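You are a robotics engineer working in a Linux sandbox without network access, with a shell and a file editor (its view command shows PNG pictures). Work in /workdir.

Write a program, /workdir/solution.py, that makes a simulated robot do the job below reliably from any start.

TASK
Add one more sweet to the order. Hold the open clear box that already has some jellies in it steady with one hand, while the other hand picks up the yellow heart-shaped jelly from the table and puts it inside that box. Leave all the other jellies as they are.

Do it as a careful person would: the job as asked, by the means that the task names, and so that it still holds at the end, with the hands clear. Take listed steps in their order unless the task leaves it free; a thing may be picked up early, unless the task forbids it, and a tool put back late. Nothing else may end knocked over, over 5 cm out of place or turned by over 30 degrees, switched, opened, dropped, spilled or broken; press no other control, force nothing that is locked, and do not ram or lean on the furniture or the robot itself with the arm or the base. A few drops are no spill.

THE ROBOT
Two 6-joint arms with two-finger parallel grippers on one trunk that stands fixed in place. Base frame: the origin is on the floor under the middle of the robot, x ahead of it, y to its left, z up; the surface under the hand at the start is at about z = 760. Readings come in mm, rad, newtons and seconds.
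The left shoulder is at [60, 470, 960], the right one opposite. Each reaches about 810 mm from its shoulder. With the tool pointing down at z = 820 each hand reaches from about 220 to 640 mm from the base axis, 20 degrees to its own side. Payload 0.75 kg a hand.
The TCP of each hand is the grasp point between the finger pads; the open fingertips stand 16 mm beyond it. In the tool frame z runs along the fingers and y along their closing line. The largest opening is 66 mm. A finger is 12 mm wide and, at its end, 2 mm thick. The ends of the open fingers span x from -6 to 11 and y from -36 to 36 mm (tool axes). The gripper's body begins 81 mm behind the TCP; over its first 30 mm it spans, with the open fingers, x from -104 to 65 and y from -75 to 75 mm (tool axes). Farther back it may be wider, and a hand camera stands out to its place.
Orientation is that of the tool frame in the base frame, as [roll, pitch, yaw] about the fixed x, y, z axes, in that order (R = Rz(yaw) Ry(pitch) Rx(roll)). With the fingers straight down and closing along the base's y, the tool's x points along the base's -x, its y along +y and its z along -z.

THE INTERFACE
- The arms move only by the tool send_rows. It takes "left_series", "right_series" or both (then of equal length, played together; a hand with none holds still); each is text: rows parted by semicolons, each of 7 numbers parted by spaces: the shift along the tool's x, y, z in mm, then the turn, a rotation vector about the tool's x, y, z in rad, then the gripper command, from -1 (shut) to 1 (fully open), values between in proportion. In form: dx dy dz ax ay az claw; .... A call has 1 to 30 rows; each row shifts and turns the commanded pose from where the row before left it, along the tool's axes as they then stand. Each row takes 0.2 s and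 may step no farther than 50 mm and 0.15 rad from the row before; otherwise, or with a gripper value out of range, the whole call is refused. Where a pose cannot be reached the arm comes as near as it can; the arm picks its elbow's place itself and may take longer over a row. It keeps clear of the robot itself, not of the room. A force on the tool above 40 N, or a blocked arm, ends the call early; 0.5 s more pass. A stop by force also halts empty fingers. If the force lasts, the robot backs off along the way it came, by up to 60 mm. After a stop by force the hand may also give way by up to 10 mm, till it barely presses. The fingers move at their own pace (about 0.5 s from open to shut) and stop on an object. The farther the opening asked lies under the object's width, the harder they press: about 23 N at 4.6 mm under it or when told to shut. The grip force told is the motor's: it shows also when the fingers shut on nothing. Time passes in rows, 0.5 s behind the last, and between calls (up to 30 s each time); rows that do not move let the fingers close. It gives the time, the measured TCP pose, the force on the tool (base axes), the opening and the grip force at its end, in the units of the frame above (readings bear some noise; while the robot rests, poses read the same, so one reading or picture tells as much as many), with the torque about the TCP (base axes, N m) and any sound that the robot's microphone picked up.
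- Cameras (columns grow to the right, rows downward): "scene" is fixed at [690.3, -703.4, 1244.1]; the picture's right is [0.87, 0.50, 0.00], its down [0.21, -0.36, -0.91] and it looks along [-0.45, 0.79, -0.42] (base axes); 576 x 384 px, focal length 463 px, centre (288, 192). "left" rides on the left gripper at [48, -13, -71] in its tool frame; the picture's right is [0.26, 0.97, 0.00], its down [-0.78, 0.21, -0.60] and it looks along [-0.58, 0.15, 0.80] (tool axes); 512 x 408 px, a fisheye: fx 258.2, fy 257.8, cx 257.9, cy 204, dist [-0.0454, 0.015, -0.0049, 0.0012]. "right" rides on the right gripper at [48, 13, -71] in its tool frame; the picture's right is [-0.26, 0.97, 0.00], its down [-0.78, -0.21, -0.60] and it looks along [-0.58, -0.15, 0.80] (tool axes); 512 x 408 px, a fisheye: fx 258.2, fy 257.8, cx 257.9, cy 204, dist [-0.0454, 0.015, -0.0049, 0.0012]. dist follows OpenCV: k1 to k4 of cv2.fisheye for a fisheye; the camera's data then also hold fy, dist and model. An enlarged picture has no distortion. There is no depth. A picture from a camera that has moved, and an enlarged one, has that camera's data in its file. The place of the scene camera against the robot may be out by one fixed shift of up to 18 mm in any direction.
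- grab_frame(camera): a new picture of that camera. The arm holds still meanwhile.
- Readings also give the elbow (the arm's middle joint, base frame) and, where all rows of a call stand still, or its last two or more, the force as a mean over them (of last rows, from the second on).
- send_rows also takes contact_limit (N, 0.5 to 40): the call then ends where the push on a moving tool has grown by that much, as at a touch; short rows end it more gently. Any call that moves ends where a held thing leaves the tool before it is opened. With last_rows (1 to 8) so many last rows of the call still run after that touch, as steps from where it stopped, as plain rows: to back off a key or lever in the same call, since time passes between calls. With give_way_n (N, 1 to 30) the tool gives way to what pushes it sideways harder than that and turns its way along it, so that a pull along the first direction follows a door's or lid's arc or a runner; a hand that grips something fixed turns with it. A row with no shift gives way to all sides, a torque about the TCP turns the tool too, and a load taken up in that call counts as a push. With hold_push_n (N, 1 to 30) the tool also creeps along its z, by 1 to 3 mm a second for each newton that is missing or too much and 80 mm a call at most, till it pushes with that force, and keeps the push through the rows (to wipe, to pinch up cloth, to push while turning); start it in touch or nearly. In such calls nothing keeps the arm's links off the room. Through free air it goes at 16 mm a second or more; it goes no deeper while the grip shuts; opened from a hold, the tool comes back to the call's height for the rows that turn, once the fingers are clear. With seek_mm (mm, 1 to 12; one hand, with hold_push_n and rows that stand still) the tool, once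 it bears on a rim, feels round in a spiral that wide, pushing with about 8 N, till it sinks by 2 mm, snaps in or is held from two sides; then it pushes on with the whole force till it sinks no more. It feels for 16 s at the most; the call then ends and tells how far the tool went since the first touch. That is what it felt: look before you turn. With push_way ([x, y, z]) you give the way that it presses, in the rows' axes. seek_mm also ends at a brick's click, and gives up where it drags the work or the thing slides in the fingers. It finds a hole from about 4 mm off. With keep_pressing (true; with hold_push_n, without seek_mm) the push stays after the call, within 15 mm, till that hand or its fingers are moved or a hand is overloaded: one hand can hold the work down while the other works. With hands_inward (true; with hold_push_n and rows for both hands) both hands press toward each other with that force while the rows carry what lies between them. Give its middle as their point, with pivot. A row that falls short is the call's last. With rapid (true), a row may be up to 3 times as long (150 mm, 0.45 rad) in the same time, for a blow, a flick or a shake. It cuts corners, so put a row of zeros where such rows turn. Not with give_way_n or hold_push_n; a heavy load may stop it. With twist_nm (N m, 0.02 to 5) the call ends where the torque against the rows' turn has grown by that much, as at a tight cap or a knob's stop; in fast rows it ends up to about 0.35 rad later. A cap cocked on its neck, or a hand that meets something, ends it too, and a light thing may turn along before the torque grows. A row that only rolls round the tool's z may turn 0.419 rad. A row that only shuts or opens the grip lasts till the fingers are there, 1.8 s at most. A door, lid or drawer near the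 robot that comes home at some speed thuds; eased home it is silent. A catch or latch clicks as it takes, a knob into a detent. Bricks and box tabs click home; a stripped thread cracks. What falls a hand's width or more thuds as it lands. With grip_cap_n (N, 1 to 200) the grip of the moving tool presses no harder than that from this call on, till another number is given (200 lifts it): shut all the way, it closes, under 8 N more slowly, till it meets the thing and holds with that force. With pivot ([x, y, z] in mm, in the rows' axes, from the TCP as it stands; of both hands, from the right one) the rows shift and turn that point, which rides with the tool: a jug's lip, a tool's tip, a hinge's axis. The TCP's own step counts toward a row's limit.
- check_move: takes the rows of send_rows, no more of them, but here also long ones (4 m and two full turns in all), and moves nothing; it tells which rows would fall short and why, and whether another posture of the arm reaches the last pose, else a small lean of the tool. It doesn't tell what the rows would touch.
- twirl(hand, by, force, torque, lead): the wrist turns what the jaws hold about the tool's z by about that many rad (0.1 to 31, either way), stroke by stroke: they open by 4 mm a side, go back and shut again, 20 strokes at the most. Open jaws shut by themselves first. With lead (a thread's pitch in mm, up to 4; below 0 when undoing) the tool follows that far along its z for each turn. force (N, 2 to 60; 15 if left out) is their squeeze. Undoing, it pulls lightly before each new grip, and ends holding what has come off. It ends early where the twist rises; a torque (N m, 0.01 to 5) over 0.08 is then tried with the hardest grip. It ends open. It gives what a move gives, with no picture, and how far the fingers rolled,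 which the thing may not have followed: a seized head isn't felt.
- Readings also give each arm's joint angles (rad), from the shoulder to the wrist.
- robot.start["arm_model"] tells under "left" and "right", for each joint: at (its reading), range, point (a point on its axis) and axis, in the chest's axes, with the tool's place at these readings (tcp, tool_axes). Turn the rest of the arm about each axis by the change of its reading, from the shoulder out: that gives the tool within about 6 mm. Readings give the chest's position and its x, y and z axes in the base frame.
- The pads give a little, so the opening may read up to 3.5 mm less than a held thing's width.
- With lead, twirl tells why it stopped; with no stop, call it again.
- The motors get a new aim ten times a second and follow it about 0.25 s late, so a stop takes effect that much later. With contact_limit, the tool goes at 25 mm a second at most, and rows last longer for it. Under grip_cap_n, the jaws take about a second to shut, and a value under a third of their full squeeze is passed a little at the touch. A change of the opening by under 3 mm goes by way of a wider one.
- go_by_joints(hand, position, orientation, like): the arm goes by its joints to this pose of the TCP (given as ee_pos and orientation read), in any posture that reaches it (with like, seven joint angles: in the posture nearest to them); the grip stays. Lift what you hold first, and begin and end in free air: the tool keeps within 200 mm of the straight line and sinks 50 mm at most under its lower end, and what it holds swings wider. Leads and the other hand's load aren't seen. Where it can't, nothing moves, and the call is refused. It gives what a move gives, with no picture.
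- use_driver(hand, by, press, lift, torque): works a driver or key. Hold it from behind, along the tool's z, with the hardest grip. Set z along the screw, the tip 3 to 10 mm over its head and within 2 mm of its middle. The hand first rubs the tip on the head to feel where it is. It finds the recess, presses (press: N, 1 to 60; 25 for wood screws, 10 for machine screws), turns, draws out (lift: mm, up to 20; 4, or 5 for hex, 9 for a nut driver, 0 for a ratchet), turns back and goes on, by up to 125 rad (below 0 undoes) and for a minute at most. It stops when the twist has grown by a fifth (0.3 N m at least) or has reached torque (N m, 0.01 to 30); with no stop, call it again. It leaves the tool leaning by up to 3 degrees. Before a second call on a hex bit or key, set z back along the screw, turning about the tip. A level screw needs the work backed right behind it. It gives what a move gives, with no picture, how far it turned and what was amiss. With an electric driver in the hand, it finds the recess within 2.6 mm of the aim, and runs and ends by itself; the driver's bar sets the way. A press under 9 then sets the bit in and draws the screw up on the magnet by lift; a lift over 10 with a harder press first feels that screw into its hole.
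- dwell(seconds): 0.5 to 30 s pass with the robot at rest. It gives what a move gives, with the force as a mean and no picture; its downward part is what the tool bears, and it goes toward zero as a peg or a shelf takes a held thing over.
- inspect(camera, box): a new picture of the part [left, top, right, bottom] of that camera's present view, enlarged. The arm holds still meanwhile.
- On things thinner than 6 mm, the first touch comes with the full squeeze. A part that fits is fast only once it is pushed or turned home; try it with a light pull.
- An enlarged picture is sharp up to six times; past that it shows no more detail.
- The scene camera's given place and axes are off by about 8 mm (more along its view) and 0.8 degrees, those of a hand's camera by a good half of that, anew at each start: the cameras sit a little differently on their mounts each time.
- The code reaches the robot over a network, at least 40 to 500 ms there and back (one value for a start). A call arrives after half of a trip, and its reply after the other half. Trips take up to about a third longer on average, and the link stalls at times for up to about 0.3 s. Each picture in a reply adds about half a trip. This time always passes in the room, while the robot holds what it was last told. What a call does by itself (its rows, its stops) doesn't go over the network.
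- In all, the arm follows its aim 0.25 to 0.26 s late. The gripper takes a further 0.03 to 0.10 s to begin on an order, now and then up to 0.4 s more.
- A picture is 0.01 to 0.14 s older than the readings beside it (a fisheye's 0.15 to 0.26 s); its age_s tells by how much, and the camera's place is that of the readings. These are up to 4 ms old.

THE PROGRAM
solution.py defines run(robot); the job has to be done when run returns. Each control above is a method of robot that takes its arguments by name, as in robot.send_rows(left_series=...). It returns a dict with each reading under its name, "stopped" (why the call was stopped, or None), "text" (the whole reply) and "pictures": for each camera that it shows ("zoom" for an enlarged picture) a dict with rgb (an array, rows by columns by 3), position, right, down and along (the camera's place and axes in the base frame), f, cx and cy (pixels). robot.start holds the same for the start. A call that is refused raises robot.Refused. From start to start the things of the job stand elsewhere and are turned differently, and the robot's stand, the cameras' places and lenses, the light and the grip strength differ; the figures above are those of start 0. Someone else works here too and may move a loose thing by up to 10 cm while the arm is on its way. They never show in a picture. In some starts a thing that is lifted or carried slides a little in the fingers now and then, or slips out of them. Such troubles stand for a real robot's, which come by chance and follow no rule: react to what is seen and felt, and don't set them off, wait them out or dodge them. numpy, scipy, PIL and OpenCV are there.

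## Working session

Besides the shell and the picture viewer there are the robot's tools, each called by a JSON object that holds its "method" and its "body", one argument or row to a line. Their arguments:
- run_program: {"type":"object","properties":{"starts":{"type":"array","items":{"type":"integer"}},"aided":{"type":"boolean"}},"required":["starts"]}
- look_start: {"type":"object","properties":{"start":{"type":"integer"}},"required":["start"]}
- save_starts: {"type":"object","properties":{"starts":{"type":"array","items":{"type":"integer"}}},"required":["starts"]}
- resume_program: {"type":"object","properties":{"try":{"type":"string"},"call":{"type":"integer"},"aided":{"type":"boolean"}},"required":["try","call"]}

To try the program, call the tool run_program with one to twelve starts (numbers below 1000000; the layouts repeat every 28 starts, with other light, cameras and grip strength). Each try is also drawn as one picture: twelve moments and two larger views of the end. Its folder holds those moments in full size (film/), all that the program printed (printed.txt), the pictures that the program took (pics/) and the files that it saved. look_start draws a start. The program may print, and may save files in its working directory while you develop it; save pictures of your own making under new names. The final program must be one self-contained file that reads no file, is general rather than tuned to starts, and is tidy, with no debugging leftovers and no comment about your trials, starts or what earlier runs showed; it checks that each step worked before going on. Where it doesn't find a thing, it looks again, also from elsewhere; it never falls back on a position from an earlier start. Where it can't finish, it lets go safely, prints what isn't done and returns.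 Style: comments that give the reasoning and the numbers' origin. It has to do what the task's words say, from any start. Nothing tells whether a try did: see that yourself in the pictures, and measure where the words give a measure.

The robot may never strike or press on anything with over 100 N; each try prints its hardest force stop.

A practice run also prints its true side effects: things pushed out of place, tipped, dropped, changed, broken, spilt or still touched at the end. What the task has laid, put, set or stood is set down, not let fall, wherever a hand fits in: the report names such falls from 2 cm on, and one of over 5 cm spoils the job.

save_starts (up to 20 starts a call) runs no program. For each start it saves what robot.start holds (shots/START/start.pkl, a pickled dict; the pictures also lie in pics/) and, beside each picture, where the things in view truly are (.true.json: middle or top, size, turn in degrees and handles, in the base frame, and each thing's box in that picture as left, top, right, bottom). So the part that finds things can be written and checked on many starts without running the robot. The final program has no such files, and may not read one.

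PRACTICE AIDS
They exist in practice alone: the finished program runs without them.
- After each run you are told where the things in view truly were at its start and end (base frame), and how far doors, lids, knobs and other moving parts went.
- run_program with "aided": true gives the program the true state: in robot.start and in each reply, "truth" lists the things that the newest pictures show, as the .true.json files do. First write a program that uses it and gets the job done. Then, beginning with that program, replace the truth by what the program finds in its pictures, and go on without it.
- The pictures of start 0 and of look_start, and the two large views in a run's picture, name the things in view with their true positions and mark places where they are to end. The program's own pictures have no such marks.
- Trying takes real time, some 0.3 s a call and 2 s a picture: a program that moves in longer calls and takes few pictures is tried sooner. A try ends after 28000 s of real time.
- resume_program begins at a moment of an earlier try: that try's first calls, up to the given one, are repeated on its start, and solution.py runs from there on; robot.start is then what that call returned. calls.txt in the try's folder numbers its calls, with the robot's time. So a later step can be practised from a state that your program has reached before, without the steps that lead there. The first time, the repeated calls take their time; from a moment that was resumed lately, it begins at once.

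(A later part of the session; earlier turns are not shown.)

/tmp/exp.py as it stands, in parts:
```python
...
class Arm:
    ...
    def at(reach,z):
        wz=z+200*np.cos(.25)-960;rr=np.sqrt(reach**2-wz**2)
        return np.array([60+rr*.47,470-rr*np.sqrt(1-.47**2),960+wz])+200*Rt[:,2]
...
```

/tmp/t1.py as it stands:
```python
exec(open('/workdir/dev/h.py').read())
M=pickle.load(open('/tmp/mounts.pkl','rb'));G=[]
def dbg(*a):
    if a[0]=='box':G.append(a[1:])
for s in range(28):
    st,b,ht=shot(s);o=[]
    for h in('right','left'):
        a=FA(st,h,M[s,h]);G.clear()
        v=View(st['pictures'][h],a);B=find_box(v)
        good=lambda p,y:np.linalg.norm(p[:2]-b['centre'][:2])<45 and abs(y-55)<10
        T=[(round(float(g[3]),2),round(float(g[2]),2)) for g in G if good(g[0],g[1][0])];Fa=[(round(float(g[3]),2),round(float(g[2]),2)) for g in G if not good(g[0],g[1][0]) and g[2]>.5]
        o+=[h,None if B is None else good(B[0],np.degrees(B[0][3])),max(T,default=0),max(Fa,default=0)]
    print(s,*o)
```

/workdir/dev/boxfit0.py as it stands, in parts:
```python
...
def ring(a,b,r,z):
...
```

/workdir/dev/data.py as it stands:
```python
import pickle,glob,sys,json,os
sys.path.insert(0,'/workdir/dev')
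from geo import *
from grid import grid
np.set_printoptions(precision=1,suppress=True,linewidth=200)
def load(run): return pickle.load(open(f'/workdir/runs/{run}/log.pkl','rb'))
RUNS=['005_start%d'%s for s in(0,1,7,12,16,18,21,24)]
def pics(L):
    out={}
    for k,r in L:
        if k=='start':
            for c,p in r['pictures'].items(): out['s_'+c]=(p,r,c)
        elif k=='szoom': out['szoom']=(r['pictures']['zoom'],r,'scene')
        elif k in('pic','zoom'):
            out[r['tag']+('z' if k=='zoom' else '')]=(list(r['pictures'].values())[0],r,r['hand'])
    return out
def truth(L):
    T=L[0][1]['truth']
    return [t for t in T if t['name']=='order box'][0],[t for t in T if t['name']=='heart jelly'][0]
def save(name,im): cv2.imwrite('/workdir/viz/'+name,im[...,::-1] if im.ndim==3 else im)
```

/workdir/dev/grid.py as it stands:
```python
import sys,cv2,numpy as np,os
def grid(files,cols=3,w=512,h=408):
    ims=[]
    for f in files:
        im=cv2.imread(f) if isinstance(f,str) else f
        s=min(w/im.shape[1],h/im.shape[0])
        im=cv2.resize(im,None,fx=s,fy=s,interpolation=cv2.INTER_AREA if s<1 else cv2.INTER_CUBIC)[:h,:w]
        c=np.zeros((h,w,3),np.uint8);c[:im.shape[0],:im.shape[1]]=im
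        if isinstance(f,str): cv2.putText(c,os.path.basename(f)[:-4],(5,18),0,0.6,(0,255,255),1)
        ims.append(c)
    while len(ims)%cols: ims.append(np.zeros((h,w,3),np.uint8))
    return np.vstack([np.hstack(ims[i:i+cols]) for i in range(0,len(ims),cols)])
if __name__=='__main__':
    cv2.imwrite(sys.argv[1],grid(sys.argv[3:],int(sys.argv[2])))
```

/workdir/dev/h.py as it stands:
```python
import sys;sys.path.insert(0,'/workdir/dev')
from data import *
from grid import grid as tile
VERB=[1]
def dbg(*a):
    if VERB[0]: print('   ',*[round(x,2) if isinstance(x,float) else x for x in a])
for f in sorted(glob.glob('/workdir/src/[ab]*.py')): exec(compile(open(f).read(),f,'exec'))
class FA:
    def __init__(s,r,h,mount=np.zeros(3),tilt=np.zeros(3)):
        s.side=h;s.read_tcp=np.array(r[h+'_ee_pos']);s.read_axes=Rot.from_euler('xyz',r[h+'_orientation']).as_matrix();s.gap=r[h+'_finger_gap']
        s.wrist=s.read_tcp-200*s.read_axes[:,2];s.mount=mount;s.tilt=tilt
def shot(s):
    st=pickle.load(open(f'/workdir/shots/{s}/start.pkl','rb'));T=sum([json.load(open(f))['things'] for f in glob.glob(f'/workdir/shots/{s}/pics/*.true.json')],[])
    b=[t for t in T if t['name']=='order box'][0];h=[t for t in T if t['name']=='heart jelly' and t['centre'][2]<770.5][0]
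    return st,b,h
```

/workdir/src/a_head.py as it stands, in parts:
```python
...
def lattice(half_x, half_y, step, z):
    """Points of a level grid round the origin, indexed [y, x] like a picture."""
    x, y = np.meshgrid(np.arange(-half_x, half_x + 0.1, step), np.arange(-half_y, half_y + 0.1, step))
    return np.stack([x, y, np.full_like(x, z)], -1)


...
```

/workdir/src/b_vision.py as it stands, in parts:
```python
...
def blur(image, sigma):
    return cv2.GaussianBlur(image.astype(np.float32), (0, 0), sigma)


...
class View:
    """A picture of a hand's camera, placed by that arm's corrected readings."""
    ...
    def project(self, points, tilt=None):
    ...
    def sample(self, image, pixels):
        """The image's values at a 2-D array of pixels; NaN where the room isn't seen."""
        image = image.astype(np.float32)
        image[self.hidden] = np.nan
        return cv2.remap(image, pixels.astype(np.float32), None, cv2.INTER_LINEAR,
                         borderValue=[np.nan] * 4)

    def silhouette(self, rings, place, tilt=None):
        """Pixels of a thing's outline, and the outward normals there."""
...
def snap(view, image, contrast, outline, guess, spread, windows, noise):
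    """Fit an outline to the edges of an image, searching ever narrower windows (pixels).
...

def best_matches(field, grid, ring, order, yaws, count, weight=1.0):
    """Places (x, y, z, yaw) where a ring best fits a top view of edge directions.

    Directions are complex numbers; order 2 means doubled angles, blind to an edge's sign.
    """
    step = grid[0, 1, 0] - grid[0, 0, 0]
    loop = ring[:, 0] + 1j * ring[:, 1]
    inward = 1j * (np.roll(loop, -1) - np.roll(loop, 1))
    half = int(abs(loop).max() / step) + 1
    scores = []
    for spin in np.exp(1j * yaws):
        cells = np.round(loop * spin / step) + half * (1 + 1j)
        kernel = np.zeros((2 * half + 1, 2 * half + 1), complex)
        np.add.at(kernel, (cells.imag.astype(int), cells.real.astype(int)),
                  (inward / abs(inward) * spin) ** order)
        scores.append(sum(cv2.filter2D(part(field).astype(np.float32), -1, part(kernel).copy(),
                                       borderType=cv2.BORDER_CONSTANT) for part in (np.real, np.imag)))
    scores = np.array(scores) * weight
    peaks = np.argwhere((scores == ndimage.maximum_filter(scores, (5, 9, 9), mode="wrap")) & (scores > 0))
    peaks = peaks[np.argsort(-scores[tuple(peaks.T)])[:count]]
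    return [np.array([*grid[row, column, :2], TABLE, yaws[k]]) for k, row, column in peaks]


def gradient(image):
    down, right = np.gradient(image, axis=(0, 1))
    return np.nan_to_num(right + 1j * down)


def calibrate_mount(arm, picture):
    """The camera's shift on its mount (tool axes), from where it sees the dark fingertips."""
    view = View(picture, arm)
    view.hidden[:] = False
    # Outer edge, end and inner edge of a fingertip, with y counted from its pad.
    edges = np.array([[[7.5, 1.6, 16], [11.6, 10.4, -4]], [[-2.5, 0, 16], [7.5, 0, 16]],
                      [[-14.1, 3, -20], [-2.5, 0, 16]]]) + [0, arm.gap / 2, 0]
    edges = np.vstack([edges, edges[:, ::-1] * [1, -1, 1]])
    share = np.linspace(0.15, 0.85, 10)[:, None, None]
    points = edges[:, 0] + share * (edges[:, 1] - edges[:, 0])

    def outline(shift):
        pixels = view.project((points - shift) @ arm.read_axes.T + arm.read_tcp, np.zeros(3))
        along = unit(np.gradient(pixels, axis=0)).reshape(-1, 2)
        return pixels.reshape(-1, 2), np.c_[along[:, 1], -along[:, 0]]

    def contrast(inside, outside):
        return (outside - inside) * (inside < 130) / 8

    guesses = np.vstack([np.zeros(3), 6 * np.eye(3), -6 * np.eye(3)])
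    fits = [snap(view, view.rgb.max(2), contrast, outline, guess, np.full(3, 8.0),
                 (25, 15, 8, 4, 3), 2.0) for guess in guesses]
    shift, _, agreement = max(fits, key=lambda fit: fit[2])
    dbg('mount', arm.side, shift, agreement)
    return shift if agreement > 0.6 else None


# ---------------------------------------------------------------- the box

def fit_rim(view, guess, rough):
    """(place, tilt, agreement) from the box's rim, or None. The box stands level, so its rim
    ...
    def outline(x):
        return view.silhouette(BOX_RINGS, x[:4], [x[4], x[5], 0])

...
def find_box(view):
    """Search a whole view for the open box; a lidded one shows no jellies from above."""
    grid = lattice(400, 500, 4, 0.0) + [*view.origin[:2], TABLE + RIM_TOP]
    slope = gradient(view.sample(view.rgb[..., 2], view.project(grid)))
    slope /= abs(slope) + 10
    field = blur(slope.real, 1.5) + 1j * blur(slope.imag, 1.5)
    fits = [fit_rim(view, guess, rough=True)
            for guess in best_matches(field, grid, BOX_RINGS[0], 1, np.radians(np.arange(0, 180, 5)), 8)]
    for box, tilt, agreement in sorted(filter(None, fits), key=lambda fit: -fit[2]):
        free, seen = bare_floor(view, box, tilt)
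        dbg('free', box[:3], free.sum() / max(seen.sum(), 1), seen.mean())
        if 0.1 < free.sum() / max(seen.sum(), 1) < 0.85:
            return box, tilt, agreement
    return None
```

```bash
cd /workdir; cat > /tmp/t3.py <<'E'
exec(open('/workdir/dev/h.py').read())
M=pickle.load(open('/tmp/mounts.pkl','rb'))
cb=lambda s,g:blur(s.real,g)+1j*blur(s.imag,g)
res={}
for s in range(28):
    st,b,ht=shot(s);h='right';a=FA(st,h,M[s,h]);v=View(st['pictures'][h],a)
    grid=lattice(400,500,4,0.0)+[*v.origin[:2],TABLE+RIM_TOP];px=v.project(grid)
    top=v.sample(v.rgb,px)
    V={}
    g=gradient(top[...,2]);V['o2']=(cb((g/(abs(g)+10))**2,1.5),2)
    g=gradient(np.minimum(top[...,2],120));V['clip']=(cb(g,1.5),1)
    g=gradient(np.sqrt(top[...,2]));V['sqrt']=(cb(g,1.5),1)
    g=cb(gradient(top[...,2]),1.5);V['postnorm']=(g/(abs(g)+5),1)
    g=cb(gradient(np.minimum(top[...,2],130)),1.5);V['clipnorm']=(g/(abs(g)+5),1)
    for k,(f,o) in V.items():
        C=best_matches(f,grid,BOX_RINGS[0],o,np.radians(np.arange(0,180,5)),20)
        ok=[i for i,c in enumerate(C) if np.linalg.norm(c[:2]-b['centre'][:2])<50 and abs(np.degrees(c[3])-55)<12]
        res.setdefault(k,[]).append(ok[0] if ok else 99)
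for k in res:print(k,res[k])
E
python /tmp/t3.py
```

```text
o2 [0, 0, 0, 0, 0, 0, 0, 0, 0, 0, 0, 0, 0, 0, 0, 0, 0, 0, 0, 0, 0, 0, 0, 0, 0, 0, 0, 0]
clip [0, 0, 6, 0, 0, 0, 0, 0, 0, 0, 0, 1, 0, 0, 0, 0, 0, 0, 0, 0, 0, 0, 0, 0, 0, 0, 1, 0]
sqrt [0, 0, 10, 0, 0, 0, 0, 0, 0, 0, 0, 1, 0, 0, 0, 0, 1, 0, 0, 0, 0, 0, 0, 0, 0, 0, 0, 1]
postnorm [0, 0, 99, 0, 0, 0, 0, 0, 0, 0, 0, 9, 99, 0, 1, 0, 4, 0, 0, 0, 1, 0, 0, 0, 0, 0, 0, 0]
clipnorm [0, 0, 99, 0, 0, 0, 0, 0, 0, 0, 0, 12, 0, 0, 0, 0, 0, 0, 0, 0, 0, 0, 0, 0, 0, 0, 0, 0]
```

```bash
cd /workdir; python - <<'E'
s=open('src/b_vision.py').read()
i=s.index("def best_matches");j=s.index("def calibrate_mount")
s=s[:i]+'''def gradient(image):
    """The slope of an image as complex numbers; none where it is unseen."""
    down, right = np.gradient(image, axis=(0, 1))
    return np.nan_to_num(right + 1j * down)


def best_matches(top, grid, faint, ring, yaws, count, weight=1.0):
    """The places where a ring best follows the edges of a top view (rows, columns, channels).

    Squaring a complex slope makes it blind to the edge's sign. Edges well over the strength
    `faint` all count alike, so that a few harsh ones can't outvote a whole outline.
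    """
    squares = (gradient(top) ** 2).sum(2)
    field = squares / (np.sqrt(abs(squares)) + faint) ** 2
    parts = [(part, blur(part(field), 1.2)) for part in (np.real, np.imag)]
    loop = (ring[:, 0] + 1j * ring[:, 1]) / (grid[0, 1, 0] - grid[0, 0, 0])
    normals = 1j * (np.roll(loop, -1) - np.roll(loop, 1))
    half = int(abs(loop).max()) + 1
    scores = []
    for spin in np.exp(1j * yaws):
        cells = np.round(loop * spin) + half * (1 + 1j)
        kernel = np.zeros((2 * half + 1, 2 * half + 1), complex)
        np.add.at(kernel, (cells.imag.astype(int), cells.real.astype(int)),
                  (normals / abs(normals) * spin) ** 2)
        scores.append(sum(cv2.filter2D(image, -1, part(kernel).copy(), borderType=cv2.BORDER_CONSTANT)
                          for part, image in parts))
    scores = np.array(scores) * weight
    peaks = np.argwhere((scores == ndimage.maximum_filter(scores, (5, 9, 9), mode="wrap")) & (scores > 0))
    peaks = peaks[np.argsort(-scores[tuple(peaks.T)])[:count]]
    return [np.array([*grid[row, column, :2], TABLE, yaws[k]]) for k, row, column in peaks]


'''+s[j:]
i=s.index("    slope = gradient(view.sample");j=s.index("    for box, tilt, agreement in")
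s=s[:i]+'''    top = view.sample(view.rgb, view.project(grid))
    guesses = best_matches(top[..., 2:], grid, 10, BOX_RINGS[0], np.radians(np.arange(0, 180, 5)), 5)
    fits = [fit_rim(view, guess, rough=True) for guess in guesses]
'''+s[j:]
s+='''# ---------------------------------------------------------------- the heart

HEART_YAWS = np.radians(np.arange(0, 360, 15))


def heart_features(rgb):
    """Two channels that outline the heart. Its yellow top and its pale lower layers are alike
    in the first, and far from the green cloth; the shading tells it from yellow print."""
    red, green, blue = np.moveaxis(rgb + 10, -1, 0)
    return np.stack([np.log((red + 0.4 * blue) / green), 0.4 * np.log(red + green)], -1)


def yellow(rgb):
    red, green, blue = np.moveaxis(rgb, -1, 0)
    return (red > 0.93 * green) & (red < 1.35 * green) & (blue < 0.75 * green)


def heart_candidates(view, allowed):
    """Likely places of the heart in a wide view; allowed(points) says where to consider."""
    grid = lattice(300, 300, 2, 0.0) + [*view.origin[:2], TABLE + 12]
    top = view.sample(view.rgb, view.project(grid))
    weight = allowed(grid) * blur(top[..., 0] > 0.93 * top[..., 1], 4) * (1 + blur(yellow(top), 4))
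    places = []
    for place in best_matches(heart_features(top), grid, 0.04, HEART_RINGS[0], HEART_YAWS, 40, weight):
        if all(np.linalg.norm(place[:2] - other[:2]) > 30 for other in places):
            places.append(place)
    return places[:4]


def fit_heart(view, guess):
    """(place, yellow share) of a heart within 30 mm of the guess in a close view, or None."""
    grid = lattice(52, 52, 1, 12.0) + guess[:3]
    features = heart_features(view.rgb)
    per_mm = view.lens["f"] / np.linalg.norm(view.origin - guess[:3])
    top = view.sample(blur(features, per_mm / 3), view.project(grid))

    def contrast(inside, outside):
        return np.linalg.norm(inside - outside, axis=-1) / 0.035

    fits = []
    for start in best_matches(top, grid, 0.03, HEART_RINGS[0], HEART_YAWS, 4):
        start[2] = guess[2]
        fits.append(snap(view, features, contrast, lambda x: view.silhouette(HEART_RINGS, x), start,
                         np.array([5, 5, 3, 0.3]), per_mm * np.array([4, 3, 2, 2]), per_mm))
    place, seen, agreement = max(fits, key=lambda fit: fit[1] * fit[2], default=(guess, 0, 0))
    face = view.sample(view.rgb, view.project(lattice(10, 10, 1, 20.0) + place[:3]))
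    dbg('heart', place[:3], np.degrees(place[3]), seen, agreement, yellow(face).mean(), np.array([100*f[2] for f in fits]))
    return (place, yellow(face).mean()) if seen > 0.7 and agreement > 0.6 else None


'''
open('src/b_vision.py','w').write(s)
E
python /tmp/t1.py | cut -d' ' -f1-9 | paste - - ; cat > /tmp/t4.py <<'E'
exec(open('/workdir/dev/h.py').read())
M=pickle.load(open('/tmp/mounts.pkl','rb'));o=[]
for s in range(28):
    st,b,ht=shot(s);h='left';a=FA(st,h,M[s,h]);v=View(st['pictures'][h],a)
    C=heart_candidates(v,lambda g:np.linalg.norm(g[...,:2]-b['centre'][:2],axis=-1)>150)
    ok=[i for i,c in enumerate(C) if np.linalg.norm(c[:2]-ht['centre'][:2])<50];o.append(ok[0] if ok else 99)
print(o)
for r in RUNS:
    L=load(r);P=pics(L);b,ht=truth(L);s=int(r[9:]);c=np.array(ht['corners'])-ht['centre'];tip=c[c[:,2]>-5][0];print(ht['centre'],np.degrees(np.arctan2(tip[1],tip[0]))%360)
    for t in('h890bz','h835z'):
        v=View(P[t][0],FA(P[t][1],'left',M[s,'left']));fit_heart(v,np.r_[ht['centre'][:2],760,0])
E
python /tmp/t4.py
```

```text
0 right True (0.93, 0.85) (0.62, 0.77) left False	1 right True (0.83, 0.77) (0.45, 0.69) left None
2 right True (0.72, 0.82) (0.12, 0.72) left None	3 right True (0.95, 0.84) (0.56, 0.77) left False
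4 right True (0.8, 0.95) (0.48, 0.87) left False	5 right True (0.8, 0.78) (0.65, 0.66) left None
6 right True (0.96, 0.91) (0.58, 0.83) left None	7 right True (0.87, 0.75) (0.72, 0.64) left False
8 right True (0.75, 0.73) (0.53, 0.61) left None	9 right True (0.93, 0.84) (0.6, 0.75) left None
10 right True (0.96, 0.85) (0.62, 0.77) left None	11 right True (1.0, 0.82) (0.67, 0.77) left None
12 right True (0.92, 0.73) (0.68, 0.59) left None	13 right True (0.97, 0.89) (0.63, 0.81) left False
14 right True (0.9, 0.78) (0.64, 0.68) left False	15 right True (0.93, 0.74) (0.67, 0.6) left False
16 right True (0.98, 0.88) (0.64, 0.8) left None	17 right True (0.84, 0.82) (0.54, 0.73) left False
18 right True (0.86, 0.73) (0.7, 0.6) left None	19 right True (0.84, 0.76) (0.66, 0.64) left None
20 right True (0.96, 0.83) (0.63, 0.74) left True	21 right True (0.92, 0.82) (0.62, 0.72) left None
22 right True (0.93, 0.81) (0.53, 0.71) left None	23 right True (0.89, 0.76) (0.69, 0.63) left False
24 right True (0.95, 0.81) (0.65, 0.72) left True	25 right False (0.64, 0.8) (0.64, 0.74) left None
26 right True (0.87, 0.7) (0.51, 0.65) left False	27 right True (0.86, 0.75) (0.7, 0.61) left None
[1, 0, 0, 0, 0, 0, 0, 0, 0, 0, 0, 0, 0, 0, 0, 0, 0, 0, 0, 0, 0, 99, 0, 0, 0, 0, 0, 0]
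[428.0, 112.0, 769.0] 5.440332031005506Traceback (most recent call last):
  File "/tmp/t4.py", line 11, in <module>
    v=View(P[t][0],FA(P[t][1],'left',M[s,'left']));fit_heart(v,np.r_[ht['centre'][:2],760,0])
           ~^^^
KeyError: 'h890bz'
```

```bash
cd /workdir; sed -i "s/'h890bz','h835z'/'h980','h890b','h835z'/" /tmp/t4.py; python /tmp/t4.py; cat > /tmp/t2.py <<'E'
exec(open('/workdir/dev/h.py').read())
M=pickle.load(open('/tmp/mounts.pkl','rb'));ims=[];VERB[0]=0
for s,h in[(2,'right'),(8,'right'),(25,'right'),(4,'right')]:
    st,b,ht=shot(s);a=FA(st,h,M[s,h]);v=View(st['pictures'][h],a);B=find_box(v);im=cv2.resize(v.lens['rgb'],None,fx=2,fy=2,interpolation=cv2.INTER_CUBIC)
    Q=v.silhouette(BOX_RINGS,B[0],B[1])[0]*2+.5
    for q in Q:cv2.circle(im,tuple(q.round().astype(int)),1,(255,0,0),-1)
    ims.append(cv2.getRectSubPix(im,(480,480),tuple(Q.mean(0).round())))
for s in (0,21):
    st,b,ht=shot(s);h='left';a=FA(st,h,M[s,h]);v=View(st['pictures'][h],a);im=v.lens['rgb'].copy()
    C=heart_candidates(v,lambda g:np.linalg.norm(g[...,:2]-b['centre'][:2],axis=-1)>150)
    for i,c in enumerate(C):cv2.putText(im,str(i),tuple(v.project(c[:3]).astype(int)),0,.7,(0,0,255),2)
    ims.append(im)
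save('a.png',tile(ims,3,480,480))
E
python /tmp/t2.py
```

```text
[1, 0, 0, 0, 0, 0, 0, 0, 0, 0, 0, 0, 0, 0, 0, 0, 0, 0, 0, 0, 0, 99, 0, 0, 0, 0, 0, 0]
[428.0, 112.0, 769.0] 5.440332031005506
    heart [415.7 111.5 763.3] 13.98 1.0 0.81 1.0 [81.1 30.  31.1 31.1]
    heart [420.3 112.3 762. ] 14.41 1.0 0.88 1.0 [87.8 41.1 37.8 33.3]
    heart [424.1 115.2 761.2] 15.31 1.0 0.9 0.93 [90.  35.6 40.  33.3]
[382.0, 149.0, 769.0] 125.21759296819272
    heart [378.9 163.3 762.9] 126.99 1.0 0.79 1.0 [78.9 43.3 32.2 16.7]
    heart [380.5 161.  762.6] 127.63 1.0 0.96 0.99 [95.6 35.6 43.3 20. ]
    heart [383.8 157.7 760.2] 126.05 1.0 0.93 0.93 [93.3 34.4 44.4 23.3]
[392.0, 160.0, 769.0] 125.21759296819272
    heart [399.3 165.3 758. ] 127.9 1.0 0.87 1.0 [86.7 36.7 35.6 24.4]
    heart [394.  163.8 760.6] 127.5 1.0 0.9 1.0 [90.  40.  35.6 24.4]
    heart [394.4 160.9 758.3] 127.38 1.0 0.94 0.84 [94.4 33.3 37.8 25.6]
[380.0, 102.0, 769.0] 16.69924423399362
    heart [377.5 100.  763.2] 12.96 1.0 0.91 0.98 [91.1 27.8 38.9 28.9]
    heart [378.4 101.3 762.3] 14.11 1.0 0.94 1.0 [94.4 46.7 35.6 34.4]
    heart [379.3 100.8 761.1] 13.7 1.0 0.96 0.98 [95.6 48.9 37.8 25.6]
[310.0, 199.0, 769.0] 340.70995378081125
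    heart [305.9 194.7 762.7] 342.78 1.0 0.78 1.0 [77.8 24.4 28.9 22.2]
    heart [307.4 194.3 762.2] 342.44 1.0 0.96 0.97 [95.6 38.9 35.6 26.7]
    heart [308.7 196.  760.8] 342.75 1.0 0.96 0.96 [95.6 38.9 44.4 27.8]
[425.0, 149.0, 769.0] 84.55966796899449
    heart [419.5 142.1 764.2] 84.58 1.0 0.83 1.0 [83.3 41.1 31.1 33.3]
    heart [422.  143.7 761.5] 85.39 1.0 0.76 1.0 [75.6 37.8 40.  40. ]
    heart [423.8 144.5 760.8] 85.92 1.0 0.86 0.95 [85.6 42.2 42.2 41.1]
[480.0, 140.0, 769.0] 98.13010235415598
    heart [502.4 148.9 760.4] 95.0 1.0 0.72 1.0 [72.2 34.4 34.4 27.8]
    heart [491.5 142.1 759.4] 92.23 1.0 0.87 1.0 [86.7 38.9 28.9 25.6]
    heart [485.3 137.1 757.7] 91.03 1.0 0.82 0.96 [82.2 38.9 32.2 29.6]
[331.0, 166.0, 769.0] 163.3007557660064
    heart [338.7 182.5 760.6] 163.45 1.0 0.79 1.0 [78.9 18.9 36.7 27.8]
    heart [336.6 175.9 759.7] 162.8 1.0 0.92 1.0 [92.2 34.4 25.6 20. ]
    heart [336.  172.7 758.4] 162.77 1.0 0.9 0.97 [90.  35.6 40.  30.3]
```

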